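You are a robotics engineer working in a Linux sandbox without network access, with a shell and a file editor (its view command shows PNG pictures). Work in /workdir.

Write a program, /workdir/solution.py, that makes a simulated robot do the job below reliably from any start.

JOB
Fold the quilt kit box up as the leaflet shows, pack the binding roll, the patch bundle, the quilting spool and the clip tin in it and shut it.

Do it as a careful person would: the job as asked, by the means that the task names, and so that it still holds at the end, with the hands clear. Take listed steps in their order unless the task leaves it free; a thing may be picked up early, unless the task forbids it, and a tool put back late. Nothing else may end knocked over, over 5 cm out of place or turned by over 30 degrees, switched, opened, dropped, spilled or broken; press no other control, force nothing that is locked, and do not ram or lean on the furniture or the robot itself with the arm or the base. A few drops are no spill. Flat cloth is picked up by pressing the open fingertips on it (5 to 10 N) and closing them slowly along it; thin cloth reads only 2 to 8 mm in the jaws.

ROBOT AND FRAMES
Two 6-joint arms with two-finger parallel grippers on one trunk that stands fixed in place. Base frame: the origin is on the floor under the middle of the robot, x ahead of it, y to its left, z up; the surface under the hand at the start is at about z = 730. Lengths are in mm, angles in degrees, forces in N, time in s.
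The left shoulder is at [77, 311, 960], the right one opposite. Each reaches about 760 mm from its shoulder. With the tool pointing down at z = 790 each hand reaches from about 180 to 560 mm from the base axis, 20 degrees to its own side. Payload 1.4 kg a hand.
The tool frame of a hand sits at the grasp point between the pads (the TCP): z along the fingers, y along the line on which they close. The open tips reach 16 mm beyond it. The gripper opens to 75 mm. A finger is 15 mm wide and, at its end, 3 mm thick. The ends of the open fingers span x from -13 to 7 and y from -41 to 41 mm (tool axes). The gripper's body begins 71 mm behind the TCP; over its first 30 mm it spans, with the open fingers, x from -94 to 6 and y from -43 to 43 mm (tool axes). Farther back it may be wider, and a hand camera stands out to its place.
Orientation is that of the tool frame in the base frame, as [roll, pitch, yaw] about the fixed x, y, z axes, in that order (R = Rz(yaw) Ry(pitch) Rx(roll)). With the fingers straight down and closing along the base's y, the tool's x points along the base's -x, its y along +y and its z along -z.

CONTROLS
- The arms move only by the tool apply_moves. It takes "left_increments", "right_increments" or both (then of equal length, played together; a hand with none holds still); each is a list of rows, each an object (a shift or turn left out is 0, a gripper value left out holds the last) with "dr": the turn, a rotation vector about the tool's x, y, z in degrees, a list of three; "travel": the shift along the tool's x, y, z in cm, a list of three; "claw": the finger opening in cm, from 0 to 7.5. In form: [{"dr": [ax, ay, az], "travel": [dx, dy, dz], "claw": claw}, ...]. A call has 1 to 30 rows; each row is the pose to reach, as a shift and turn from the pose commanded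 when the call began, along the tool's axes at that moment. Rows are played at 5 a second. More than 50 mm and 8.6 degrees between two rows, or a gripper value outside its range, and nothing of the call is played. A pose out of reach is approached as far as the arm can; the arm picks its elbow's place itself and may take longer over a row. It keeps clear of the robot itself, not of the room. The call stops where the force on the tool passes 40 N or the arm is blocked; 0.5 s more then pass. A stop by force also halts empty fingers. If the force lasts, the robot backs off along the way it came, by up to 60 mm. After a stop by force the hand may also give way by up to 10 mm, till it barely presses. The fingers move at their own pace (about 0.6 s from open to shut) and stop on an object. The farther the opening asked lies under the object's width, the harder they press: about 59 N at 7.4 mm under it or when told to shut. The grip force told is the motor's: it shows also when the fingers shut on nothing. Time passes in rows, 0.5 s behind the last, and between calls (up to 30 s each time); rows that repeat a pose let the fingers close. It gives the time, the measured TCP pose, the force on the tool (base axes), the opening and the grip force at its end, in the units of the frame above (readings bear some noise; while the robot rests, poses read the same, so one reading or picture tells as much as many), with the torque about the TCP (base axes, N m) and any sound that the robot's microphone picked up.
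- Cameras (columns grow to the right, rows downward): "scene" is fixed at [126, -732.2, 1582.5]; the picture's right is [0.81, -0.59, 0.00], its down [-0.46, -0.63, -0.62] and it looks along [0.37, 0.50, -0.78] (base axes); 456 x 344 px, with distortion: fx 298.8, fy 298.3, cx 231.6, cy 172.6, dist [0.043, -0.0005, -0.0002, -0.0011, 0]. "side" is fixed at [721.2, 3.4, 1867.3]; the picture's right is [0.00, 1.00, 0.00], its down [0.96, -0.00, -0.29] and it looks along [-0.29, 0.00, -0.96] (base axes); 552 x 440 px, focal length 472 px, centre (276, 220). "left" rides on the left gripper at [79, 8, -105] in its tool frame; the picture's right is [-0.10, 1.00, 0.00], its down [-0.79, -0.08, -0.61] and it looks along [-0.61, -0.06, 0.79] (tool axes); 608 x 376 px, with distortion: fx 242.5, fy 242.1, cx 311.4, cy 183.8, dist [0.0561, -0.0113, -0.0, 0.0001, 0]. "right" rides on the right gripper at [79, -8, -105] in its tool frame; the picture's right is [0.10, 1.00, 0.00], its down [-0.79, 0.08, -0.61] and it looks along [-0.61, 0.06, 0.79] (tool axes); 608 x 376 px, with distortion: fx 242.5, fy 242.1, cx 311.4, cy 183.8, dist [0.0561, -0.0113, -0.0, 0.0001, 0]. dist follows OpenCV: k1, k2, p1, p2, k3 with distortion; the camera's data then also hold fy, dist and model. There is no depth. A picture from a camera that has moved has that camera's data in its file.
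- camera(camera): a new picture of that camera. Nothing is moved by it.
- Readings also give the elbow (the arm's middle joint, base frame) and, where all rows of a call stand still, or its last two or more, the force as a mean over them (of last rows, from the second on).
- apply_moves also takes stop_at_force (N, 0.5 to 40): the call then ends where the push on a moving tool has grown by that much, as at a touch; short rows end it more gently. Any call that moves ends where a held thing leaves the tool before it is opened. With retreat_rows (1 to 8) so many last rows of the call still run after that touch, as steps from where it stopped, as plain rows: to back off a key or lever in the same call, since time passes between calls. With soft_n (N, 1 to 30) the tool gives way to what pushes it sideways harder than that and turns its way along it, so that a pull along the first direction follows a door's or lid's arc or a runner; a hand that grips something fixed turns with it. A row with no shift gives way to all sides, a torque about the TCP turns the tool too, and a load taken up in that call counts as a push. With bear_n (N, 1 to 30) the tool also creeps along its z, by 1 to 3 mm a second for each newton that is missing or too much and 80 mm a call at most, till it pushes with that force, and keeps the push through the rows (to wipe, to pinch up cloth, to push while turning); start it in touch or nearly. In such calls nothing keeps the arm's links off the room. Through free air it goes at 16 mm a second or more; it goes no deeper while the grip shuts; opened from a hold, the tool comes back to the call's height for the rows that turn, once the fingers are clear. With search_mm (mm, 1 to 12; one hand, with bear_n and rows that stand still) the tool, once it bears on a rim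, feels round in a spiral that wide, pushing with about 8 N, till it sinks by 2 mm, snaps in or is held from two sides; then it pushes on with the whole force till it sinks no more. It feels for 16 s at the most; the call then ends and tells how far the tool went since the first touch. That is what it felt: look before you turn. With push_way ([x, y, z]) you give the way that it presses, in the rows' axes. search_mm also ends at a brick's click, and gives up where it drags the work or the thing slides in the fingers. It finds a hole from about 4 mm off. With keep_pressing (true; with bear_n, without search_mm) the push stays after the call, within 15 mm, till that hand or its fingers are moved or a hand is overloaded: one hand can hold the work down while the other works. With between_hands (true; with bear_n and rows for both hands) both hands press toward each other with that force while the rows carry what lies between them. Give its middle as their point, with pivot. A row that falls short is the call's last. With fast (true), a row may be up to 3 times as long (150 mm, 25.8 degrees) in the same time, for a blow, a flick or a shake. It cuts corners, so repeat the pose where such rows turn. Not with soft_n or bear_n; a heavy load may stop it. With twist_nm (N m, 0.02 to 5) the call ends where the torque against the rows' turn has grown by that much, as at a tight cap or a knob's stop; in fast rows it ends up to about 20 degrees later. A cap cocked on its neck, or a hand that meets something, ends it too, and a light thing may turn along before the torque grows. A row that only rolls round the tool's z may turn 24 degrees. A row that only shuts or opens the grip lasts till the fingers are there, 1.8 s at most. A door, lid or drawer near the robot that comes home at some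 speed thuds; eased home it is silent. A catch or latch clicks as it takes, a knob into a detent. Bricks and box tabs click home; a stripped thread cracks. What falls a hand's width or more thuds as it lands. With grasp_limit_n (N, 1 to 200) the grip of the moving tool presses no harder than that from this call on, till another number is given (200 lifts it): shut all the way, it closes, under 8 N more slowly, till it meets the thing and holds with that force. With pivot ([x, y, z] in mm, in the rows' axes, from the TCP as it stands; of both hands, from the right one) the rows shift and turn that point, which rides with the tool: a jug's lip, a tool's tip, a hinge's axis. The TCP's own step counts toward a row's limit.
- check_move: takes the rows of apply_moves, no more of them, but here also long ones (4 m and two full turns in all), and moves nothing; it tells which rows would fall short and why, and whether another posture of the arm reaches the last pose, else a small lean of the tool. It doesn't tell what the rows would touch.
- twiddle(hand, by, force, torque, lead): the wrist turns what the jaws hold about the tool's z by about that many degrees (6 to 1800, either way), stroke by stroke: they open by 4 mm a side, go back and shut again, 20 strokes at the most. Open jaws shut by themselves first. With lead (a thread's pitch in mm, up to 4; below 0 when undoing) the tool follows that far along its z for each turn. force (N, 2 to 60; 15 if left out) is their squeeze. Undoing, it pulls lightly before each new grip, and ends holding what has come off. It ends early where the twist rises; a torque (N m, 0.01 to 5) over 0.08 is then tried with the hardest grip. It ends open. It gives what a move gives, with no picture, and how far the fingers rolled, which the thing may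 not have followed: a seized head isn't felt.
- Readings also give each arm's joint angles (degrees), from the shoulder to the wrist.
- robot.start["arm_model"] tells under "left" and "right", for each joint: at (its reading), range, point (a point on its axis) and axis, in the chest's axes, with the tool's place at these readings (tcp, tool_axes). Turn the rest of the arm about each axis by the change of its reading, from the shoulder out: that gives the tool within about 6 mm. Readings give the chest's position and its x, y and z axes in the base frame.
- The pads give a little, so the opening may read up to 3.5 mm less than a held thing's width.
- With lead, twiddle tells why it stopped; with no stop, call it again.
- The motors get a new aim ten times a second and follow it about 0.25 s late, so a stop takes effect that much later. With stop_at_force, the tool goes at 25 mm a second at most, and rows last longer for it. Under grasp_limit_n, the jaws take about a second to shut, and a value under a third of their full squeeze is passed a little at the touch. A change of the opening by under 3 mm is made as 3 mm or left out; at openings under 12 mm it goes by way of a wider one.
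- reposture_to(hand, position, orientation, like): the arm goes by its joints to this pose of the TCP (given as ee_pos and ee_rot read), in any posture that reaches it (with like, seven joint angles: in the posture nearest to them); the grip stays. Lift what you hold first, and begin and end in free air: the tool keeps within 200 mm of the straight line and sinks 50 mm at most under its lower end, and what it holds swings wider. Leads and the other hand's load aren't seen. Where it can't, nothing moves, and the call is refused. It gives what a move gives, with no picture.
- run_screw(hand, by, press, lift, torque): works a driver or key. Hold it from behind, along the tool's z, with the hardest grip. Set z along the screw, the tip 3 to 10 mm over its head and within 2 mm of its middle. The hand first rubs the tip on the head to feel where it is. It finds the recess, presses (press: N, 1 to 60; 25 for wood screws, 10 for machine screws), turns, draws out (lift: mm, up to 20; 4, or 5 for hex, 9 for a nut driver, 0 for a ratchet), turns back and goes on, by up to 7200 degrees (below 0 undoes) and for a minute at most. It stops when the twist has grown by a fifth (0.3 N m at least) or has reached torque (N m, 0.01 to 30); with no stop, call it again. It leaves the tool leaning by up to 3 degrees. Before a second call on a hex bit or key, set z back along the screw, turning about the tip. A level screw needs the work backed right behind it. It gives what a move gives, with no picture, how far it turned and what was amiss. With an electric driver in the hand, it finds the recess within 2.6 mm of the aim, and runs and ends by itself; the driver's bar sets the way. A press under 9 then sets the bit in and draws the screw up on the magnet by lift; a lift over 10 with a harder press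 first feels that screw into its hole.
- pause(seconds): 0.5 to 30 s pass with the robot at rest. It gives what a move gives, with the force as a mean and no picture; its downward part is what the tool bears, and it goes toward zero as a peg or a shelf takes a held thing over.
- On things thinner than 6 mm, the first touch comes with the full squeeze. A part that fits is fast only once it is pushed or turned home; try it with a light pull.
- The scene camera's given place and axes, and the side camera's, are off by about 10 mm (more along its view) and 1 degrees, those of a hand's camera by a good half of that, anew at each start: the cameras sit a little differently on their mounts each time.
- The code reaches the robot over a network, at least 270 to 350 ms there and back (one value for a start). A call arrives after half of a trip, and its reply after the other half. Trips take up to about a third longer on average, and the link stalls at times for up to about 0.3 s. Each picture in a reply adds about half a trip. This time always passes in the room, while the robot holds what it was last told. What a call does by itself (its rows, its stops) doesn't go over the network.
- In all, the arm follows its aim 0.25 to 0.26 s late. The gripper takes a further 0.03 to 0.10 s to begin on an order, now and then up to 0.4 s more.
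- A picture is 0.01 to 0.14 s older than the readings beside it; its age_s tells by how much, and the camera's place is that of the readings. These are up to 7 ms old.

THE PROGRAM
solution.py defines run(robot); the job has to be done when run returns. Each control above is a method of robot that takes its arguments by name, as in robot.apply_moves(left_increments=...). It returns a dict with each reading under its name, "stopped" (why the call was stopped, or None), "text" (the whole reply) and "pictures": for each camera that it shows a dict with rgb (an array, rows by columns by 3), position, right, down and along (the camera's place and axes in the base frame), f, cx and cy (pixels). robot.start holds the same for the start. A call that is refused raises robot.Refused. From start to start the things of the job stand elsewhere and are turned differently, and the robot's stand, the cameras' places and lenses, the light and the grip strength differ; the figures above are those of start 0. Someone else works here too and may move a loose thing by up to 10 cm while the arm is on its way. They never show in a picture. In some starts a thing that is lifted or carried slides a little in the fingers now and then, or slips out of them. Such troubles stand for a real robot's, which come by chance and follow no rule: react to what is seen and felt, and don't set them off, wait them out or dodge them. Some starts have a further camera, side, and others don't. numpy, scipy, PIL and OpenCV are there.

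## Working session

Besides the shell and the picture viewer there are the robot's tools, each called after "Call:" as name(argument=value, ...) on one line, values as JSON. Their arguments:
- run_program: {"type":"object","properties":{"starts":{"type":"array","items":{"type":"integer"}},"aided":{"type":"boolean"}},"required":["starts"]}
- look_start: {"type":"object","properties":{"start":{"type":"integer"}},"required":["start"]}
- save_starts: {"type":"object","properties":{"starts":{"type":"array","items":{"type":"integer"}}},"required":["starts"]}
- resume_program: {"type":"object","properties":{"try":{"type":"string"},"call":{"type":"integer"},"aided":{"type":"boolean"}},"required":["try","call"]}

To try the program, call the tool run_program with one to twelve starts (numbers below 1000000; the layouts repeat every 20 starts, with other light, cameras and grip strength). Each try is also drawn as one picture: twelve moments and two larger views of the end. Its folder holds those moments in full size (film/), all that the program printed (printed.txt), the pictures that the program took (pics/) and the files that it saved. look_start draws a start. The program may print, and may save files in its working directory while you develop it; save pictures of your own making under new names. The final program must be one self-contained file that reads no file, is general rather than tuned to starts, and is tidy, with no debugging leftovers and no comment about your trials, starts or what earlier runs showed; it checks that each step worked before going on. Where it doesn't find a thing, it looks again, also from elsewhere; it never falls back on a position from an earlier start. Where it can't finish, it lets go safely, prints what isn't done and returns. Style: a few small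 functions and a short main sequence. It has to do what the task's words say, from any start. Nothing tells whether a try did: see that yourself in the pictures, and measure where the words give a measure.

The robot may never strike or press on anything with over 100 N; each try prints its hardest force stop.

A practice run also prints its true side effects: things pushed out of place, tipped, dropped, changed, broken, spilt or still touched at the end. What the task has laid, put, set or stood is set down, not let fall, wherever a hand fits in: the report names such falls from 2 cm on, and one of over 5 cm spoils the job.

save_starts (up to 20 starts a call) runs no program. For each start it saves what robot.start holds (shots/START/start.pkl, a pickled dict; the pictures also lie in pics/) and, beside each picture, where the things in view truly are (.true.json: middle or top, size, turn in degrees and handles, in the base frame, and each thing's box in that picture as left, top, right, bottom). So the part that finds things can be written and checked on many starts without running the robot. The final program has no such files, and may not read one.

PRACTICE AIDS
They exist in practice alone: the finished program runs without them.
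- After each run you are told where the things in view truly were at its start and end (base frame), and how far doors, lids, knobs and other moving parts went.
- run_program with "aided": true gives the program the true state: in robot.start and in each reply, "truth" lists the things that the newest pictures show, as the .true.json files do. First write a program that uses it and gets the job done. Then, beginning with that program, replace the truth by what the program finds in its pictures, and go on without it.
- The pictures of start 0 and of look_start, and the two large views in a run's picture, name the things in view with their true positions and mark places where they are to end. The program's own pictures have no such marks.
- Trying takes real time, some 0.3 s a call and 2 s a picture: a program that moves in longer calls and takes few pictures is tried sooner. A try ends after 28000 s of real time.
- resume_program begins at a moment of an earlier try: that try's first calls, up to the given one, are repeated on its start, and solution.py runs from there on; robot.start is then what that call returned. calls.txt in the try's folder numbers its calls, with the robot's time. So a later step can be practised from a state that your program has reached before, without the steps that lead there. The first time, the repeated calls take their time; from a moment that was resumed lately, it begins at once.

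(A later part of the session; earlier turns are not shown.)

```bash
cd /workdir && ls && wc -l src/* && cat mk.sh p.sh && cat src/a_kin.py src/b_arm.py
```

```text
__pycache__
an1.py
an2.py
an3.py
an4.py
an5.py
an6.py
avg.png
bodyfit.py
clear.py
e.py
kin.py
lay.py
lg.py
lg2.py
lib0.py
lib1.py
m.jpg
m.png
m1.txt
m2.png
m_shut.txt
main.txt
mk.sh
mont.py
p.sh
pics
rect.py
rect2.py
runs
shots
solution.py
src
start0
t.py
top.py
truthlib.py
vis0.py
  103 src/a_kin.py
  193 src/b_arm.py
   75 src/c_box.py
  104 src/c_eye.py
   82 src/c_world.py
  186 src/d_fold.py
  144 src/e_walls.py
  156 src/f_lid.py
   70 src/x_dev.py
 1113 total
#!/bin/bash
# ./mk.sh [checkpoint.pkl] < main
cd /workdir; (cat src/[a-x]_*.py; if [ -n "$1" ]; then echo "BLOB='$(base64 -w0 $1)'"; else echo "BLOB=None"; fi; cat) > solution.py; python3 -m py_compile solution.py
#!/bin/bash
# print latest run's output compactly
d=$(ls -d /workdir/runs/* | tail -${3:-1} | head -1); echo $d; sed -e 's/  */ /g; s/\[ /[/g' $d/out.txt | cut -c1-${2:-150} | sed -n "${1:-1,200}p"
import re

import cv2
import numpy as np
from scipy.linalg import block_diag
from scipy.optimize import least_squares
from scipy.spatial.transform import Rotation

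A = np.array
X, Y, Z = np.eye(3)
TABLE = 730.0
TIP = A([0, 0, 17.0])
DOWN = np.diag([-1.0, 1, -1])
WRIST = A([44, 0, 166.3])
SIGN = {'right': 1, 'left': -1}
LOW = A([-148, -88, 2, -88, 2, -118.0])
HIGH = A([173, 118, 175, 88, 178, 118.0])
STIFF = A([1.4, 1.4, 1.4, 0.22, 0.2, 0.2])
FLEX = A([0, 0, 0.11, 0.44, 0.44, 0.44])


def sin(a):
    return np.sin(np.radians(a))


def cos(a):
    return np.cos(np.radians(a))


def atan(y, x):
    return np.degrees(np.arctan2(y, x))


def norm(v):
    return np.linalg.norm(v, axis=-1)


def rot(v):
    """Rotation matrix of a rotation vector in degrees."""
    return cv2.Rodrigues(np.radians(A(v, float)))[0]


def unrot(R):
    return np.degrees(Rotation.from_matrix(R).as_rotvec())


def heading(a):
    return A([cos(a), sin(a), 0])


def tool(yaw, tilt=0, toward=None):
    """Tool pointing down and turned by yaw, its tip then swung by tilt toward a heading."""
    toward = yaw if toward is None else toward
    return rot(-tilt * heading(toward + 90)) @ rot(yaw * Z) @ DOWN


def between(R0, R1, k):
    """Tool axes part of the way from R0 to R1, turning so that the wrist never passes its back side."""
    parts = []
    for R in (R0, R1):
        tilt = np.cross(-Z, R[:, 2])
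        tilt *= atan(norm(tilt), -R[2, 2]) / max(norm(tilt), 1e-9)
        parts.append(np.r_[tilt, atan(*(rot(-tilt) @ R @ DOWN)[1::-1, 0])])
    v = parts[0] + (parts[1] - parts[0]) * k
    return rot(v[:3]) @ rot(v[3] * Z) @ DOWN


def shoulder(side):
    return A([60, -300.0 * SIGN[side], 960])


def chain(side, q):
    """Joint origins, joint axes, TCP and tool axes of an arm."""
    s, base = SIGN[side], shoulder(side)
    R = rot(s * q[0] * Z)
    p1 = base + 20 * R[:, 0]
    p2 = p1 + R @ rot(q[1] * Y) @ [0, 0, 264]
    p3 = p2 + R @ rot((q[1] + q[2]) * Y) @ [-60, 0, 245]
    R4 = R @ rot((q[1] + q[2] + q[3]) * Y)
    wrist = p3 + 74 * R4[:, 2]
    T = R4 @ rot(s * (q[4] - 90) * X) @ rot(s * q[5] * Z)
    axes = A([s * Z, R[:, 1], R[:, 1], R[:, 1], s * R4[:, 0], s * T[:, 2]])
    return A([base, p1, p2, p3, wrist, wrist]), axes, wrist + T @ WRIST, T


def forward(side, q):
    return chain(side, q)[2:]


def inverse(side, p, T):
    """Joint angles for a TCP pose, and the least room left to full stretch or a joint's end."""
    s, w = SIGN[side], p - T @ WRIST - shoulder(side)
    a = atan(w[1], w[0])
    M = rot(-a * Z) @ T
    pitch = atan(M[0, 2], M[2, 2]) % 360
    r, h = np.hypot(w[0], w[1]) - 20 - 74 * sin(pitch), w[2] - 74 * cos(pitch)
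    d, upper, fore = np.hypot(r, h), 264, np.hypot(60, 245)
    bend = np.degrees(np.arccos(np.clip((d * d - upper ** 2 - fore ** 2) / (2 * upper * fore), -1, 1)))
    q2 = atan(r, h) - atan(fore * sin(bend), upper + fore * cos(bend))
    q3 = bend + atan(60, 245)
    q5 = 90 - s * np.degrees(np.arcsin(np.clip(M[1, 2], -1, 1)))
    q = A([s * a, q2, q3, pitch - q2 - q3, q5, s * atan(M[1, 0], M[1, 1])])
    return q, min(upper + fore - d, (q - LOW).min(), (HIGH - q).min())


def gravity(side, q):
    """Torques that the arm's own weight puts on its joints."""
    points, axes, _, T = chain(side, q)
    masses = ((1, 1.5, points[1:3].mean(0)), (2, 1.0, points[2:4].mean(0)), (3, 0.8, points[4]),
              (5, 0.8, points[4] + T @ [10, 0, 70]))
    return sum(-9.8e-3 * kg * np.cross(axes, at - points)[:, 2] * (np.arange(6) <= link) for link, kg, at in masses)


def drag(side, q):
    """How far friction lets each joint trail its command: rising (row 0) and falling (row 1)."""
    g2, g3 = abs(gravity(side, q)[1:3])
    return A([[0.3, 0.3 + 0.09 * g2, 0.1 + 0.15 * g3, 0.7, 0.8, 0.75],
              [0.3, 0.45 + 0.11 * g2, 0.15 + 0.2 * g3, 0.8, 0.8, 0.75]])


class Arm:
    """One arm, commanded by its joints so that friction, sag under a push and its errors are allowed for.

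    The errors: six joint offsets, the shift and lean of its foot, the shift and turn of its camera.
    """

    def __init__(self, robot, side):
        self.robot, self.side = robot, side
        self.error, self.gain, self.clicks = np.zeros(17), np.ones((2, 6)), 0
        self.read(robot.start)
        self.restart()

    def read(self, reply):
        side = self.side
        self.reply, self.opening = reply, reply[side + '_opening']
        self.squeeze = reply[side + '_gripper_force']
        self.clicks += str(reply.get('heard')).count('click')
        q = np.delete(A(reply[side + '_joint angles']), 2)
        points, axes, p, R = chain(side, q)
        seen = Rotation.from_euler('xyz', reply[side + '_ee_rot'], degrees=True).as_matrix()
        J = np.r_[np.radians(np.cross(axes, p - points)).T, axes.T, np.eye(6)]
        error = np.r_[reply[side + '_ee_pos'] - p, unrot(seen @ R.T), np.zeros(6)]
        self.q = q + np.linalg.lstsq(J, error, rcond=None)[0]

    def halt(self, cmd):
        self.cmd, self.goal, self.lead, self.push = cmd, self.q, np.zeros(6), np.zeros(3)

    def restart(self):
        """Make the place where the arm stands its commanded one."""
        p, R = forward(self.side, self.q)
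        self.halt(self.q)
        angles = Rotation.from_matrix(R).as_euler('xyz', degrees=True)
        try:
            self.read(self.robot.reposture_to(hand=self.side, position=p.tolist(), orientation=angles.tolist(),
                                              like=np.insert(self.q, 2, 0).tolist()))
        except self.robot.Refused:
            pass

    def place(self, q, at, error):
        p, R = forward(self.side, q + error[:6] + FLEX * gravity(self.side, q))
        foot, lean = shoulder(self.side), rot([*error[9:11], 0])
        return foot + error[6:9] + lean @ (p + R @ at - foot), lean @ R

    def pose(self, at=TIP, error=None):
        """Where a point of the tool is, and the tool's axes."""
        return self.place(self.q - 0.07 * (self.cmd - self.q), at, self.error if error is None else error)

    def aim(self, at=TIP):
        """Where a point of the tool was last sent, and the tool's axes."""
        return self.place(self.goal, at, self.error)

    def solve(self, p, R, at=TIP):
        """Joint readings that bring a point of the tool to a place, and the room left to the joints' ends."""
        foot, lean = shoulder(self.side), rot([*self.error[9:11], 0])
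        q = inverse(self.side, foot + (p - R @ at - foot - self.error[6:9]) @ lean, lean.T @ R)
        return q[0] - self.error[:6] - FLEX * gravity(self.side, q[0]), q[1]

    def lag(self, q, lead):
        d = drag(self.side, q) * self.gain
        return lead * np.where(lead > 0, d[0], d[1])

    def learn(self, moved):
        d = drag(self.side, self.q)
        for j in np.flatnonzero(moved):
            k = int(self.lead[j] < 0)
            seen = (self.cmd[j] - self.q[j]) * np.sign(self.lead[j]) / d[k, j]
            self.gain[k, j] += 0.5 * (np.clip(seen, 0.4, 1.8) - self.gain[k, j])

    def increments(self, rows):
        """Rows of joint commands and openings, in the form that the robot takes."""
        (p0, R0), steps = forward(self.side, self.cmd), []
        for cmd, claw in rows:
            p, R = forward(self.side, cmd)
            steps.append({'dr': unrot(R0.T @ R).tolist(), 'travel': (R0.T @ (p - p0) / 10).tolist()})
            if claw is not None:
                steps[-1]['claw'] = float(np.clip(claw, 0, 75)) / 10
        return {self.side + '_increments': steps}

    def play(self, cmds, claws, **options):
        """Play joint commands, one or more rows each. False if the robot cut them short."""
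        rows, last = [], self.cmd
        for cmd, claw in zip(cmds, claws):
            (p0, R0), (p1, R1) = forward(self.side, last), forward(self.side, cmd)
            n = int(max(norm(p1 - p0) / 46, norm(unrot(R0.T @ R1)) / 7.8, abs(cmd - last).max() / 14)) + 1
            rows += [(last + (cmd - last) * (i + 1) / n, claw) for i in range(n)]
            last = cmd
        while rows:
            self.read(self.robot.apply_moves(**self.increments(rows[:30]), **options))
            note(self, rows[:30][-1][0])
            stop = re.search(r'stopped in row (\d+)', self.reply['text'])
            short = re.search(r'out of reach.*?row (\d+):.*?short by ([\d.]+) mm and ([\d.]+)', self.reply['text'])
            if stop and 'held thing' in self.reply['text']:
                self.cmd, rows = self.q, rows[int(stop[1]) - 1:]
            elif self.reply['stopped']:
                self.halt(self.q)
                return False
            elif short:
                before, after = ([self.cmd] + [cmd for cmd, _ in rows])[int(short[1]) - 1:][:2]
                (p0, R0), (p, R) = forward(self.side, before), forward(self.side, after)
                left = (float(short[2]) + 3 * float(short[3])) / (norm(p - p0) + 3 * norm(unrot(R0.T @ R)) + 0.01)
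                self.halt(after + (before - after) * min(left, 1))
                return False
            else:
                self.cmd, rows = rows[:30][-1][0], rows[30:]
        return True

    def plan(self, stops, at, claw=None, step=30, turn=6):
        """Joint commands and openings that lead a point of the tool through stops (place, axes, force, opening).

        A stop may leave out the force. With an opening, the fingers follow it and 'at' is a function of it.
        """
        width = self.opening
        point = at if callable(at) else lambda w: at
        (p0, R0), f0 = self.aim(point(width)), self.push
        run, cmds, claws = np.zeros(6), [], []
        for p1, R1, *rest in stops:
            f1 = rest[0] + np.zeros(3) if rest else np.zeros(3)
            w1 = rest[1] if len(rest) > 1 else width
            swing = 2 * norm(unrot(R0.T @ between(R0, R1, 0.5)))
            n = int(max(norm(p1 - p0) / step, swing / turn, norm(f1 - f0) / 4, abs(w1 - width) / 8) - 0.01) + 1
            for k in np.arange(1, n + 1) / n:
                p, w = p0 + (p1 - p0) * k, width + (w1 - width) * k
                q, room = self.solve(p, between(R0, R1, k), point(w))
                if room < 1 and k == 1: print('REACH', self.side, p, q, room)
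                points, axes = chain(self.side, q + self.error[:6])[:2]
                torque = np.cross(axes, p - points) @ (f0 + (f1 - f0) * k) / 1000
                d = q - self.goal
                run = np.where(run * d > 0, run + d, d)
                self.lead, self.goal = np.clip(self.lead + d / 0.15, -1, 1), q
                cmds.append(np.clip(q + 0.93 * self.lag(q, self.lead) + torque / STIFF, LOW + 0.5, HIGH - 0.5))
                claws.append(w if len(rest) > 1 else claw)
            p0, R0, f0, width = p1, R1, f1, w1
        self.push = f0
        return cmds, claws, run

    def move(self, *stops, at=TIP, claw=None, step=30, turn=6, hold=1, free=False, **options):
        (cmds, claws, run), start = self.plan(stops, at, claw, step, turn), self.q
        done = self.play(cmds + cmds[-1:] * hold, claws + claws[-1:] * hold, **options)
        if done and free:
            self.learn((abs(run) > 0.6) & (abs(self.q - start) > 0.2) & (abs(self.lead) > 0.9))
        return done

    def feel(self, at, most):
        """Take what a point of the tool has fallen short by as a change of the load on it. Gives that way."""
        at = at(self.opening) if callable(at) else at
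        here = self.pose(at)[0]
        points, axes = chain(self.side, self.q + self.error[:6])[:2]
        J, short = np.cross(axes, here - points), self.aim(at)[0] - here
        push = self.push + 0.7 * np.linalg.solve(np.radians(J.T) @ (J / STIFF[:, None]) / 1000 + 0.3 * np.eye(3), short)
        self.push = push * min(1, most / max(norm(push), 1))
        return short

    def bear(self, p, R, *opening, at=TIP, most=12, more=0, **options):
        """Go to a stop against a load."""
        self.move((p, R, self.push + more, *opening), at=at, **options)
        return self.feel(at, most)

    def settle(self, within=1.0):
        """In free air, work off what friction has left of the last move."""
        for _ in range(3):
            (p, R), (p1, R1) = self.pose(), self.aim()
            if norm(p - p1) < within and norm(unrot(R.T @ R1)) < within:
                return
            error, start = self.goal - self.q, self.q
            way, off = np.sign(error), abs(error) > [0.05, 0.06, 0.06, 0.12, 0.15, 0.3]
            lag = abs(self.lag(self.goal, way))
            lead = np.maximum(0.8 * lag, np.minimum((self.cmd - self.q) * way, 1.5 * lag) - 0.25 * abs(error))
            cmd, self.lead = np.where(off, self.goal + way * lead, self.cmd), np.where(off, way, self.lead)
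            self.play([(self.cmd + cmd) / 2, cmd, cmd], [None] * 3)
            self.learn(off & ((self.q - start) * way > 0.12))

    def grip(self, width, force=200):
        self.play([self.cmd] * 2, [width] * 2, grasp_limit_n=float(force))

    def picture(self):
        return Picture(self.robot.camera(camera=self.side)['pictures'][self.side], *forward(self.side, self.q))
```

```bash
cd /workdir && cat src/c_box.py src/c_eye.py src/c_world.py
```

```text
# The blank lying flat, y toward its front wall: each panel's parent, a point of its crease, its outward way.
CARD = 3.0
CREASES = {'front': ('base', 84.2 * Y, Y), 'top': ('front', 134.2 * Y, Y), 'inner': ('top', 140.9 * Y, Y),
           'back': ('base', -84.2 * Y, -Y), 'lid': ('back', -134.3 * Y, -Y), 'tuck': ('lid', -291.5 * Y, -Y)}
SHAPES = {'base': [(93.5, -84.2), (93.5, 84.2)], 'front': [(94, 84.2), (94, 134.2)],
          'top': [(91.3, 134.2), (91.3, 140.9)], 'inner': [(90.9, 140.9), (87.7, 187.8)],
          'back': [(93.5, -134.3), (93.5, -84.2)], 'lid': [(88.9, -291.5), (88.9, -134.3)],
          'tuck': [(73.2, -334.5), (85.2, -291.5)]}
SHAPES = {name: A(half + [(-x, y) for x, y in half[::-1]]) for name, half in SHAPES.items()}
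for mark, sign in (('-', -1), ('+', 1)):
    CREASES['side' + mark] = ('base', 93.5 * sign * X, sign * X)
    CREASES['front ear' + mark] = ('side' + mark, A([118 * sign, 80.8, 0]), Y)
    CREASES['back ear' + mark] = ('side' + mark, A([118 * sign, -80.8, 0]), -Y)
    CREASES['wing' + mark] = ('lid', A([88.9 * sign, -230, 0]), sign * X)
    for name, shape in {'side': [(93.5, -80.8), (144, -80.8), (144, 80.8), (93.5, 80.8)],
                        'front ear': [(96.7, 80.8), (142.5, 80.8), (142, 120), (131.7, 139.5), (96.7, 139.5)],
                        'back ear': [(96.7, -140.3), (132.3, -140.3), (142, -120.8), (142.5, -80.8), (96.7, -80.8)],
                        'wing': [(88.9, -288.7), (131.5, -272.5), (131.5, -187.7), (115, -159.7), (103, -148),
                                 (88.9, -142)]}.items():
        SHAPES[name + mark] = A(shape)[::sign] * [sign, 1]


def rim(shape, gap=7):
    """Points along a panel's outline, each with the outline's direction."""
    points = []
    for a, b in zip(shape, np.roll(shape, -1, 0)):
        n = int(norm(b - a) / gap)
        points += [[*(a + (b - a) * (i + 0.5) / n), 0, *((b - a) / norm(b - a)), 0] for i in range(n)]
    return A(points)


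RIMS = {name: rim(shape) for name, shape in SHAPES.items()}
RIMS['inner'][:, 1] += 3.5 * (RIMS['inner'][:, 1] > 187) * (abs(abs(RIMS['inner'][:, 0]) - 51.5) < 16.5)


class Box:
    """Place of the box and the angles of its creases."""

    def __init__(self, centre, yaw, angles=np.zeros(len(CREASES))):
        self.centre, self.yaw, self.angle = A([centre[0], centre[1], TABLE]), yaw, dict(zip(CREASES, angles))

    def way(self, v):
        return rot(self.yaw * Z) @ v

    def __call__(self, x, y, z):
        return self.centre + self.way([x, y, z])

    def frames(self, **angles):
        """For each panel, the rotation and shift that take the flat blank's middle plane into the room."""
        frames = {'base': (rot(self.yaw * Z), self.centre + CARD / 2 * Z)}
        for name, (parent, point, out) in CREASES.items():
            (R, p), fold = frames[parent], rot(A([out[1], -out[0], 0]) * angles.get(name, self.angle[name]))
            frames[name] = R @ fold, p + R @ (point - fold @ point)
        return frames

    def rims(self, eye):
        """The outlines of the faces turned toward an eye, and steps along them that keep the card on the left."""
        points, steps = [], []
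        for name, (R, p) in self.frames().items():
            face = np.sign((eye - p) @ R[:, 2])
            points.append(p + (RIMS[name][:, :3] + face * CARD / 2 * Z) @ R.T)
            steps.append(face * RIMS[name][:, 3:] @ R.T)
        return np.vstack(points), np.vstack(steps)

    def covers(self, eye, points):
        """Which lines of sight from an eye through these points meet a panel."""
        met = np.zeros(len(points), bool)
        for name, (R, p) in self.frames().items():
            e, rays, shape = (eye - p) @ R, (points - eye) @ R, SHAPES[name]
            k = (np.sign(e[2]) * CARD / 2 - e[2]) / (rays[:, 2] + 1e-9)
            d, edge = (e + k[:, None] * rays)[:, None, :2] - shape, np.roll(shape, -1, 0) - shape
            met |= (edge[:, 0] * d[..., 1] > edge[:, 1] * d[..., 0]).all(1) & (k > 0)
        return met


class Picture:
    """A hand camera's picture without distortion, and how that camera is said to sit on its tool."""

    def __init__(self, data, p, R):
        self.focal, self.middle = A([data['f'], data.get('fy', data['f'])]), A([data['cx'], data['cy']]) - 0.5
        K = np.c_[np.diag([*self.focal, 1])[:, :2], [*self.middle, 1]]
        self.rgb = cv2.undistort(np.asarray(data['rgb'], np.uint8), K, A(data.get('dist', [0.0] * 5))).astype('f4')
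        self.axes = Rotation.from_matrix(R.T @ np.c_[data['right'], data['down'], data['along']]).as_matrix()
        self.lens = (A(data['position']) - p) @ R

    def pixels(self, points, eye, axes):
        v = (points - eye) @ axes
        return v[..., :2] / np.maximum(v[..., 2:], 1) * self.focal + self.middle

    def colours(self, pixels):
        return cv2.remap(self.rgb, pixels.astype('f4'), None, cv2.INTER_LINEAR)

    def kinds(self, pixels):
        """1 where pixels show card, -1 where they show the table."""
        r, g, b = np.moveaxis(self.colours(pixels), -1, 0)
        return 1 * ((abs(g - r) < 0.14 * r) & (b > 0.7 * r) & (r > 80)) - ((g > 1.2 * r) & (g > 1.04 * b) & (g > 25))

    def edges(self, pixels, normals, reach):
        """How far along its normal from each pixel the card ends, and whether it does within reach."""
        s = np.arange(-reach - 4, reach + 4.1, 0.5)
        line = self.colours(pixels[:, None] + normals[:, None] * s[:, None])
        red, inner, outer, s = line[..., 0], line[:, :-16], line[:, 16:], s[8:-8]
        drop = red[:, 6:-10] - red[:, 10:-6]
        fits = (abs(inner[..., 1] / (inner[..., 0] + 1) - 1) < 0.14) & (inner[..., 2] > 0.7 * inner[..., 0])
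        fits &= (drop > 0.2 * inner[..., 0]) & (inner[..., 0] > 60) & (outer[..., 1] > 0)
        if reach > 3:
            fits &= (outer[..., 1] * inner[..., 0] > 1.2 * outer[..., 0] * inner[..., 1])
        score = drop * fits * (1 - 0.4 * abs(s) / reach)
        best, rows = score.argmax(1), np.arange(len(pixels))
        near = np.clip(best[:, None] + np.arange(-3, 4), 0, len(s) - 1)
        weight = drop[rows[:, None], near].clip(0.01) ** 2
        return (weight * s[near]).sum(1) / weight.sum(1), (score[rows, best] > 0) & (abs(s[best]) < reach)

    def outline(self, box, eye, axes, gap):
        """The box's rim points with no card just beyond them: their numbers, pixels and outward normals."""
        points, steps = box.rims(eye)
        pixels = self.pixels(points, eye, axes)
        along = self.pixels(points + steps, eye, axes) - pixels
        normals = along[:, ::-1] * [-1, 1] / (norm(along)[:, None] + 1e-9)
        free = ((points - eye) @ axes[:, 2] > 40) & (abs(pixels - self.middle) < self.middle).all(1)
        free &= ~box.covers(eye, points + normals @ axes[:, :2].T * gap)
        return np.flatnonzero(free), pixels[free], normals[free]

    def agreement(self, box, eye, axes):
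        """How many outline points the picture bears out, and how many it denies."""
        _, pixels, normals = self.outline(box, eye, axes, 8)
        if not len(pixels):
            return 0, 0
        inside, outside = self.kinds(pixels[:, None] + normals[:, None] * A([[-3], [3]])).T
        return ((inside > 0) & (outside < 0)).sum(), (inside < 0).sum()

    def search(self, box, eye, axes, turns):
        """The place and turn, out of all on the table, at which the box's outline covers most card."""
        corner, cell = box.centre[:2] - 520, 4
        grid = np.dstack([*np.mgrid[:260, :260] * cell + corner[:, None, None], np.full((260, 260), TABLE + CARD)])
        seen = self.kinds(self.pixels(grid, eye, axes)).astype('f4')
        best = -np.inf, None
        for turn in turns:
            shape = np.zeros((200, 200), 'u1')
            for name, (R, p) in Box(box.centre, box.yaw + turn, list(box.angle.values())).frames().items():
                points = p + np.c_[SHAPES[name], SHAPES[name][:, 0] * 0] @ R.T
                points += (points - eye) * (points[:, 2:] - TABLE - CARD) / (eye[2] - points[:, 2:])
                cv2.fillPoly(shape, [np.round((points - box.centre)[:, 1::-1] / cell + 100).astype('i4')], 1)
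            wide = cv2.dilate(shape, np.ones((9, 9), 'u1'))
            band = wide - cv2.erode(shape, np.ones((9, 9), 'u1'))
            score = cv2.matchTemplate(np.pad(seen, 25), (2.0 * shape - 1).astype('f4') * band, cv2.TM_CCORR)
            at = A(np.unravel_index(score.argmax(), score.shape))
            best = max(best, (score.max(), [*(corner + (at + 75) * cell), box.yaw + turn]))
        return best[1]

    def fingertip(self, pixel):
        """The end of the dark finger that points up near a pixel, where it shows against the card."""
        u, v = np.round(pixel).astype(int)
        red = self.rgb[v - 45:v + 45, u - 40:u + 41, 0]
        finger = np.percentile(red[-8:], 10)
        count, labels, stats, _ = cv2.connectedComponentsWithStats((red < 1.45 * finger + 8).astype('u1'), connectivity=4)
        label = np.bincount(labels[-1], minlength=count + 1)[1:].argmax() + 1
        top = stats[min(label, count - 1), cv2.CC_STAT_TOP]
        columns = np.flatnonzero(labels[top] == label)
        if not (6 < top < 75 and 0 < len(columns) < 7 and 8 < columns.mean() < 72):
            return None
        left = int(columns.mean()) - 7
        patch = red[top - 5:top + 6, left:left + 16]
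        ground = np.median(patch[:3])
        if patch[:3].min() < max(0.85 * ground, 2.2 * finger) or patch[:, [0, -1]].min() < 0.75 * ground:
            return None
        dark = ((ground - patch) / (ground - finger)).clip(0, 1)
        dark[dark < 0.15] = 0
        middle = dark[4:9].sum(0) @ np.arange(16) / dark[4:9].sum()
        height = dark[:, int(middle):int(middle) + 2].max(1).sum()
        return A([u - 40 + left + middle, v - 45 + top + 5.5 - height])

    def fingertips(self, opening):
        """The ends of the wide open fingers in the tool's frame, each with its pixel."""
        ends = [A([5.6, way * 39.6, 16]) for way in (-1, 1) if opening > 74.4]
        pairs = [(end, self.fingertip(self.pixels(end, self.lens, self.axes))) for end in ends]
        return [pair for pair in pairs if pair[1] is not None]


ARM_DOUBT = A([0.6, 0.8, 0.6, 2.2, 1.5, 2.5, 8, 4, 4, 0.2, 0.5, 5, 4, 7, 0.4, 0.4, 0.4])
SHAKE = A([0.7, 0.7, 0.7, 0.12, 0.12, 0.12])
PARTS = {'right': slice(17, 34), 'left': slice(34, 51)}


class World:
    """One running estimate of the box's place, its creases' angles and the errors of both arms and their cameras."""

    def __init__(self, robot):
        self.robot, self.right, self.left = robot, Arm(robot, 'right'), Arm(robot, 'left')
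        self.x = np.r_[420.0, -190, -12, np.zeros(48)]
        self.P = np.diag(np.r_[100, 100, 30, np.full(14, 0.1), ARM_DOUBT, ARM_DOUBT] ** 2)

    @property
    def box(self):
        return Box(self.x[:2], self.x[2], self.x[3:17])

    def expect(self, crease, angle, doubt=10):
        i = 3 + list(CREASES).index(crease)
        self.x[i], self.P[i], self.P[:, i] = angle, 0, 0
        self.P[i, i] = doubt ** 2

    def loosen(self, mm=8, to=None):
        """Allow for the box having slid, or having been led to a new place."""
        self.P[:3, :3] += np.diag([mm, mm, mm / 4]) ** 2
        if to:
            self.x[:3] = *to.centre[:2], to.yaw

    def camera(self, arm, picture, x):
        error = x[PARTS[arm.side]]
        eye, R = arm.pose(picture.lens + error[11:14], error)
        shake = x[51:] if len(x) > 51 else np.zeros(6)
        return eye + shake[:3], rot(shake[3:]) @ R @ rot(error[14:]) @ picture.axes

    def fit(self, arm, picture, start, P, reaches):
        """The estimate that best joins what was known with the edges and fingertips in a picture."""
        prior, tips = np.r_[start, np.zeros(6)], picture.fingertips(arm.opening)
        x, known = prior, np.linalg.inv(block_diag(P, np.diag(SHAKE ** 2)))
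        for reach in reaches:
            eye, axes = self.camera(arm, picture, x)
            index, pixels, normals = picture.outline(Box(x[:2], x[2], x[3:17]), eye, axes, 8 if reach > 3 else 1.5)
            if len(index) < 20:
                return None
            shift, found = picture.edges(pixels, normals, reach)
            index, edges, normals = index[found], (pixels + shift[:, None] * normals)[found], normals[found]

            def misses(x):
                mount = x[PARTS[arm.side]][11:]
                points = Box(x[:2], x[2], x[3:17]).rims(eye)[0][index]
                off = picture.pixels(points, *self.camera(arm, picture, x)) - edges
                ends = [picture.pixels(p, picture.lens + mount[:3], rot(mount[3:]) @ picture.axes) - uv for p, uv in tips]
                return np.concatenate([(off * normals).sum(1), *ends])

            miss, J, scale = misses(x), np.zeros((len(edges) + 2 * len(tips), 57)), max(reach / 4, 0.8)
            for i in np.r_[:17, PARTS[arm.side], 51:57]:
                J[:, i] = (misses(x + 0.01 * np.eye(57)[i]) - miss) / 0.01
            step, weight = np.zeros(57), np.full(len(miss), 0.3 / scale ** 2)
            for _ in range(6):
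                information = known + J.T * weight @ J
                step = np.linalg.solve(information, known @ (prior - x) - J.T * weight @ miss)
                weight = 1 / (scale ** 2 + (miss + J @ step) ** 2)
            x = x + step
        borne, denied = picture.agreement(Box(x[:2], x[2], x[3:17]), *self.camera(arm, picture, x))
        return x[:51], np.linalg.inv(information)[:51, :51], borne, denied

    def look(self, arm, wide=False):
        """Bring the estimate up to date with a picture from a hand. False where it doesn't show the box."""
        picture = arm.picture()
        for anew in (False, True)[wide:]:
            x, P = self.x.copy(), self.P.copy()
            if anew:
                x[:3] = picture.search(self.box, *self.camera(arm, picture, x), range(-48, 49, 4))
                P[:3, :3] += np.diag([40, 40, 10]) ** 2
            result = self.fit(arm, picture, x, P, (36, 20, 10, 5, 3, 3))
            seen(self, arm, picture, result)
            if result and result[2] >= (30 if anew else 14) and result[3] < 0.2 * result[2]:
                self.x, self.P = result[:2]
                self.right.error, self.left.error = self.x[PARTS['right']], self.x[PARTS['left']]
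                return True
        return False
```

```bash
cd /workdir && cat src/d_fold.py src/e_walls.py
```

```text
WIDTH = {'side': 50.5, 'wing': 42.6, 'tuck': 43, 'inner': 46.9}


class Failed(Exception):
    """A step that could not be done."""


class Crease:
    """Tool poses about a crease that lies on the table: one finger inside it, the other beyond its flap."""

    def __init__(self, box, flap, along, hand):
        _, point, out = CREASES[flap]
        self.out, self.hand = box.way(out), hand
        self.axis = np.cross(self.out, Z)
        self.point = box(*point) + CARD * Z + along * self.axis
        self.width = WIDTH[flap.strip('+-')]

    def axes(self, roll):
        y = self.hand * self.out
        return rot(self.axis * roll) @ np.c_[np.cross(Z, y), y, -Z]

    def inner_tip(self, opening):
        return TIP - self.hand * opening / 2 * Y

    def outer_tip(self, opening):
        return TIP + self.hand * opening / 2 * Y

    def spot(self, angle, r):
        """A point on the flap's outer face when it stands at an angle."""
        return self.point - CARD / 2 * Z + rot(self.axis * angle) @ (r * self.out - CARD / 2 * Z)

    def most_roll(self, arm, p, at, most):
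        return next((roll for roll in range(most, 10, -2) if arm.solve(p, self.axes(roll), at)[1] > 3), 10)


def travel(arm, p, R, over=90, at=TIP, **options):
    """Go up, across and to the place above a point."""
    p0, R0 = arm.aim(at)
    up = max(TABLE + over - p0[2], 0) * Z
    arm.move((p0 + up, R0), (A([p[0], p[1], max(TABLE + over, p[2])]), R), at=at, step=45, turn=7.5,
             free=True, **options)


def park(arm):
    travel(arm, A([260, -430 * SIGN[arm.side], 930]), tool(0), 170)


def survey(world, arm, views, wide=False):
    """Look at the box from several sides, which also shows how the arm and its camera are off."""
    good = 0
    for place, R in views:
        p = world.box(*place)
        p[0] = np.clip(p[0], 290, 440)
        travel(arm, p, R, 110, claw=75)
        good += world.look(arm, wide and not good)
    if good < 2:
        raise Failed('the box is not to be seen')


def aim_at(world, arm, flap, along, hand):
    """Hover over a crease with open fingers, and look till the box is found where the hand expects it."""
    for _ in range(4):
        c = Crease(world.box, flap, along, hand)
        travel(arm, c.point, c.axes(-3), 70, c.inner_tip(c.width + 11), claw=c.width + 11, grasp_limit_n=200)
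        world.loosen()
        if not world.look(arm):
            find_again(world, arm)
        elif norm(Crease(world.box, flap, along, hand).point - c.point) < 20:
            return Crease(world.box, flap, along, hand)
    raise Failed('the box does not stay in sight')


def find_again(world, arm):
    for place in ((-110, 0, 200), (-60, -90 * SIGN[arm.side], 200)):
        travel(arm, world.box(*place), tool(0), claw=75)
        if world.look(arm, True):
            return
    raise Failed('the box is not to be seen')


def pinch(arm, c, force):
    """Press one fingertip on a flap's root and close the other on its edge."""
    wide, root = c.width + 11, c.point - 4 * c.out
    arm.move((root + 8 * Z, c.axes(-3)), at=c.inner_tip(wide), step=20, free=True)
    arm.settle()
    arm.move((root, c.axes(-3)), (root, c.axes(-3), -18 * Z), at=c.inner_tip(wide), step=3)
    arm.move((root, c.axes(-3), -18 * Z - 2 * c.out), at=c.inner_tip(c.width), claw=c.width - 24, hold=6,
             grasp_limit_n=force)
    state(arm, 'pinch', c.inner_tip(arm.opening))


def tip_up(arm, c, most):
    """Roll the hand about the pinched flap's root, and let the flap go."""
    wide, root, push = c.width + 11, c.point - 4 * c.out, arm.push
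    for roll in np.linspace(0, c.most_roll(arm, root, c.inner_tip(arm.opening), most), 4)[1:]:
        if arm.squeeze < 2 or not arm.move((root, c.axes(roll), push), at=c.inner_tip(arm.opening), turn=3, hold=0):
            break
    state(arm, f'roll {roll:.0f}', c.inner_tip(arm.opening))
    arm.move((root, arm.aim()[1], push / 3, wide), (root + 10 * Z, c.axes(0), 0, wide), at=c.inner_tip, hold=0,
             grasp_limit_n=200)


def clamp(arm, c, angle, force=60):
    """Shut on a half raised flap, rising so that its edge stays put on the pad."""
    deep, root = c.width * sin(angle) - 5, c.point - 2 * c.out + 4 * Z
    wide = c.width * cos(angle) + 10
    arm.move((root + 8 * Z, c.axes(0), 0, wide), at=c.inner_tip, step=20, free=True)
    arm.settle()
    arm.move((root, c.axes(0), 0, wide), (root, c.axes(0), 0, wide - 8),
             *[(root + (c.width * sin(a) - deep - 4) * Z, c.axes(0), -1 * Z, deep * cos(a) / sin(a))
               for a in np.linspace(angle + 6, 90, 8)], at=c.inner_tip, hold=4, grasp_limit_n=force)
    state(arm, f'clamp {angle:.0f}')
    return 1 < arm.opening < 6


def overbend(arm, c):
    """Bend a flap held by its faces so far that it springs back to about upright."""
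    hinge = c.point - CARD / 2 * Z
    depth = (arm.pose()[0] - hinge)[2]
    at = TIP + depth * Z
    arm.move((hinge + Z, c.axes(0)), at=at, step=15, turn=3)
    state(arm, 'dragged', at)
    roll = c.most_roll(arm, hinge, at, 54)
    arm.move((hinge, c.axes(15), -3 * Z), (hinge, c.axes(roll), -4 * Z), at=at, turn=4)
    state(arm, f'bend {roll}', at)
    arm.move((c.spot(100, depth), c.axes(10), -1 * Z, 12), (c.spot(80, depth), c.axes(0), 0, 26),
             (c.spot(80, depth) + 45 * Z, c.axes(0), 0, 26), at=c.outer_tip, hold=0)
    state(arm, 'done')


def lift_flap(world, arm, flap, along, hand, goal):
    """Tip a flap up stroke by stroke till it rests at an angle. Leaves the hand above it."""
    for _ in range(8):
        c = aim_at(world, arm, flap, along, hand)
        angle = world.box.angle[flap]
        if angle > goal:
            return c
        pinch(arm, c, 14 if angle > 3 else 11)
        tip_up(arm, c, 48 if angle > 5 else 28)
        world.expect(flap, angle + 12)
    raise Failed(f'the {flap} does not come up')


def raise_flap(world, arm, flap, along, hand, goal=None, springy=False):
    for _ in range(3):
        c = lift_flap(world, arm, flap, along, hand, 35)
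        if clamp(arm, c, world.box.angle[flap]):
            world.loosen(to=goal)
            if springy:
                arm.grip(60)
                arm.move((arm.aim()[0] + 50 * Z, arm.aim()[1]))
                world.expect(flap, 48)
                return
            overbend(arm, Crease(world.box, flap, along, hand))
            world.expect(flap, 80)
            return
    raise Failed(f'the {flap} could not be gripped')


def score(world, arm, flap, along, hand, most):
    """Press one fingertip down well inside a raised flap and lead the other over it, so that it is creased flat."""
    c = Crease(world.box, flap, along, hand)
    inside, r = c.width + 3.5, 0.72 * c.width
    travel(arm, c.point - inside * c.out, c.axes(3), 80, c.inner_tip(75), claw=75, grasp_limit_n=200)
    world.loosen()
    world.look(arm)
    c = Crease(world.box, flap, along, hand)
    root = c.point - inside * c.out

    def stop(out, up, force=22):
        return root, c.axes(atan(up, inside + out)), -force * Z, np.hypot(up, inside + out)

    arm.move((root + 8 * Z, c.axes(3)), at=c.inner_tip(75), step=20, free=True)
    arm.settle()
    arm.move((root, c.axes(3)), (root, c.axes(3), -20 * Z), at=c.inner_tip(75), step=4)
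    state(arm, 'root', c.inner_tip(75))
    arm.move(stop(4, 6), stop(3, r / 2), stop(3, r), at=c.inner_tip, turn=4)
    for a in (105, 125, 140, 155, most):
        arm.move(stop(r * cos(a), r * sin(a)), at=c.inner_tip, turn=4)
        state(arm, f'score {a}', c.inner_tip(arm.opening))
    arm.move(*[stop(r * cos(a), r * sin(a), 18) for a in (150, 120, 90, 75)], at=c.inner_tip, hold=0)
    arm.move((root + 5 * Z, c.axes(25), 0, 75), (root + 65 * Z, c.axes(15), 0, 75), at=c.inner_tip)
    state(arm, 'scored')
    world.expect(flap, 0.6 * (most - 13), 6)


def slant(arm, points, toward, least, yaw=None):
    """Tool axes with the tip swung toward a heading, by as little as it takes to reach all the points."""
    yaw = toward - 90 * SIGN[arm.side] if yaw is None else yaw
    tilt = next((t for t in range(least, 50, 3) if min(arm.solve(p, tool(yaw, t, toward))[1] for p in points) > 12), 50)
    print('slant', tilt)
    return tool(yaw, tilt, toward)


def hold(arm, p, R, push=-16 * Z, opening=0):
    """Press on the card with a fingertip."""
    at = TIP + opening / 2 * Y
    travel(arm, p, R, at=at, claw=opening, grasp_limit_n=30)
    arm.move((p + 7 * Z, R), at=at, step=25, free=True)
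    arm.settle(1.5)
    arm.move((p, R), (p, R, -3 * Z), (p, R, push), at=at, step=4)
    state(arm, 'hold', at)
    if norm(arm.pose(at)[0] - p) > 11:
        raise Failed('the box gives way under the finger')


def let_go(arm, up=90):
    p, R = arm.aim()
    arm.move((p, R), (p + up * Z, R), hold=0)


def fold_ear(world, arm, ear, most, toward, least, yaw=None):
    """Sweep an ear round with the shut fingers, rising so that it does not scrape on the floor of the box."""
    box, (side, point, out) = world.box, CREASES[ear]
    end, hand, middle = out[1], np.sign(point[0]), 97
    stops = [(box(hand * (middle + 42), end * 120, 16), 0), (box(hand * (middle + 15), end * 126, 16), 0)]
    for a in range(0, most + 1, 15):
        r = 46 - min(a, 120) / 25
        stops.append((box(hand * (middle - r * sin(a)), end * (82 + r * cos(a)), np.interp(a, [0, 60, 75, 120], [16, 25, 25, 15])),
                      box.way([-hand * cos(a), -end * sin(a), 0]) * min(a / 60 + 0.3, 1.5)))
    R = slant(arm, [p for p, _ in stops], toward, least, yaw)
    travel(arm, stops[0][0], R, claw=0, grasp_limit_n=30)
    arm.move((stops[0][0], R), step=20, free=True)
    arm.settle(2)
    for i in range(1, len(stops), 2):
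        arm.move(*[(p, R, push) for p, push in stops[i:i + 2]], hold=0)
        state(arm, ear)
    away = box(hand * 52, end * 118, 16)
    arm.move((box(hand * 56, end * 62, 15), R), (box(hand * 52, end * 90, 15), R), (away, R), (away + 65 * Z, R))
    state(arm, 'up')
    world.expect(ear, 0.58 * (most - 13))


def straddle(arm, box, hand):
    """Press one finger on the floor of the box, and hold a side upright with the other."""
    p, R = box(hand * 42, -45, CARD), rot(box.way(20 * X)) @ tool(box.yaw + 90)
    at = lambda opening: TIP + hand * opening / 2 * Y
    travel(arm, p, R, 80, at(75), claw=75, grasp_limit_n=200)
    arm.move((p + 7 * Z, R), at=at, step=25, free=True)
    arm.settle(2)
    arm.move((p, R), (p, R, -20 * Z), at=at, step=4)
    arm.move((p, R, -20 * Z, 56), at=at)
    state(arm, 'straddle', at(arm.opening))


def release(arm, hand):
    at = lambda opening: TIP + hand * opening / 2 * Y
    p, R = arm.aim(at(arm.opening))
    arm.move((p, R, arm.push, 72), (p, R, 0, 72), (p + 75 * Z, R, 0, 72), at=at, hold=0)


def squeeze(arm, hand, opening):
    at = lambda opening: TIP + hand * opening / 2 * Y
    arm.move((*arm.aim(at(arm.opening)), arm.push, opening), at=at)


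def lead(arm, box, x, R, path, at):
    """Push along a path across the front wall: rows of y, z, the change of the load, and the opening."""
    for y, z, more_y, more_z, opening in path:
        arm.bear(box(x, y, z), R, opening, at=at, more=box.way([0, more_y, more_z]), most=16, hold=0, step=12)
        print('  want', (y, z), 'push', arm.push, end=' ')
        state(arm, '', at(arm.opening))


def roll_front(world):
    """Push the front wall up and the inner wall over it."""
    arm, box, x = world.left, world.box, -60
    R, at = tool(10, 35, -75), lambda opening: TIP - 2 * Y
    edge = 141 + 47 * cos(box.angle['inner'])
    travel(arm, box(x, edge + 8, 8), R, claw=0, grasp_limit_n=60)
    arm.move((box(x, edge + 8, 8), R), at=at, step=20, free=True)
    arm.settle()
    state(arm, 'start', at(0))
    squeeze(world.right, 1, 74)
    lead(arm, box, x, R, [(edge - 9, 8, -1, 0.5, 0), (166, 17, -1.5, 0.5, 0), (160, 27, -0.5, 0, 0), (149, 42, 0, -0.5, 0),
                          (131, 58, 0, -0.5, 0), (110, 70, 1, -1.2, 0)], at)
    squeeze(world.right, 1, 55)
    lead(arm, box, x, tool(45, 35, -75), [(86, 74, 0.3, -1.3, 0), (68, 69, 0, -1.5, 0), (62, 62, 0.5, -2.5, 0), (60, 53, 1.5, -2, 0), (61, 46, 1.5, -1, 0), (63, 41, 1, 0, 0)], at)


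def take_over(world):
    """Put the right hand's fingers astride the rolled wall, so that the left hand can leave it."""
    arm, box, x = world.right, world.box, 24
    R, at = rot(box.way(12 * Y)) @ tool(box.yaw, 16, box.yaw + 90), lambda opening: TIP + opening / 2 * Y
    release(arm, 1)
    travel(arm, box(x, 55, 90), R, at=at(47), claw=47, grasp_limit_n=200)
    arm.move((box(x, 93, 85), R), (box(x, 93, 70), R), at=at, free=True)
    arm.settle()
    state(arm, 'over', at(47))
    lead(arm, box, x, R, [(93, 54, 0, -2, 47), (92, 42, 0, -1, 44), (90, 37, 0, 0, 40)], at)
    p, Q = world.left.pose()
    world.left.move((p + 8 * Z, Q), (p + A([0, 10, 35]), Q), (p + A([0, 60, 65]), Q), (p + A([20, 170, 100]), Q))
    state(world.left, 'left up')


def pinch_wall(arm, R):
    """Pinch the inner wall at its foot and let go while bearing down, which draws its tabs into their slots."""
    p = arm.pose()[0]
    p[2] = TABLE + 8
    arm.move((p, R, 0, 22), step=15)
    arm.move((p, R, 0, 3), hold=3)
    state(arm, 'pinched')
    p = arm.pose()[0]
    arm.move((p, R, -18 * Z))
    arm.move((p, R, -18 * Z, 16))
    state(arm, 'drawn')
    arm.move((p, R, 0, 22), (p + 70 * Z, R, 0, 22))
    return A([p[0], p[1], TABLE + 54])


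def lock_front(world):
    """Close the rolled wall, and press it down till its tabs click."""
    arm, box = world.right, world.box
    R, at, clicks = tool(box.yaw), lambda opening: TIP + opening / 2 * Y, arm.clicks
    take_over(world)
    lead(arm, box, 24, R, [(86, 22, 0, 0, 33), (86, 18, 0, 0, 27), (86, 16, 0, 1, 20), (86, 15, 0, 1, 13)], at)
    arm.move((arm.pose(at(arm.opening))[0], R, 0, 3), at=at, hold=3)
    state(arm, 'shut')
    arm.move((arm.pose()[0], R, -4 * Z, 22))
    for _ in range(4):
        ridge = pinch_wall(arm, R)
        hold(arm, ridge - box.way([20, 2, 0]), tool(box.yaw + 75), -22 * Z)
        let_go(arm, 30)
        if arm.clicks > clicks:
            return
        travel(arm, ridge, R, claw=26, grasp_limit_n=200)
        arm.move((ridge - 20 * Z, R))
    raise Failed('the front wall does not lock')
```

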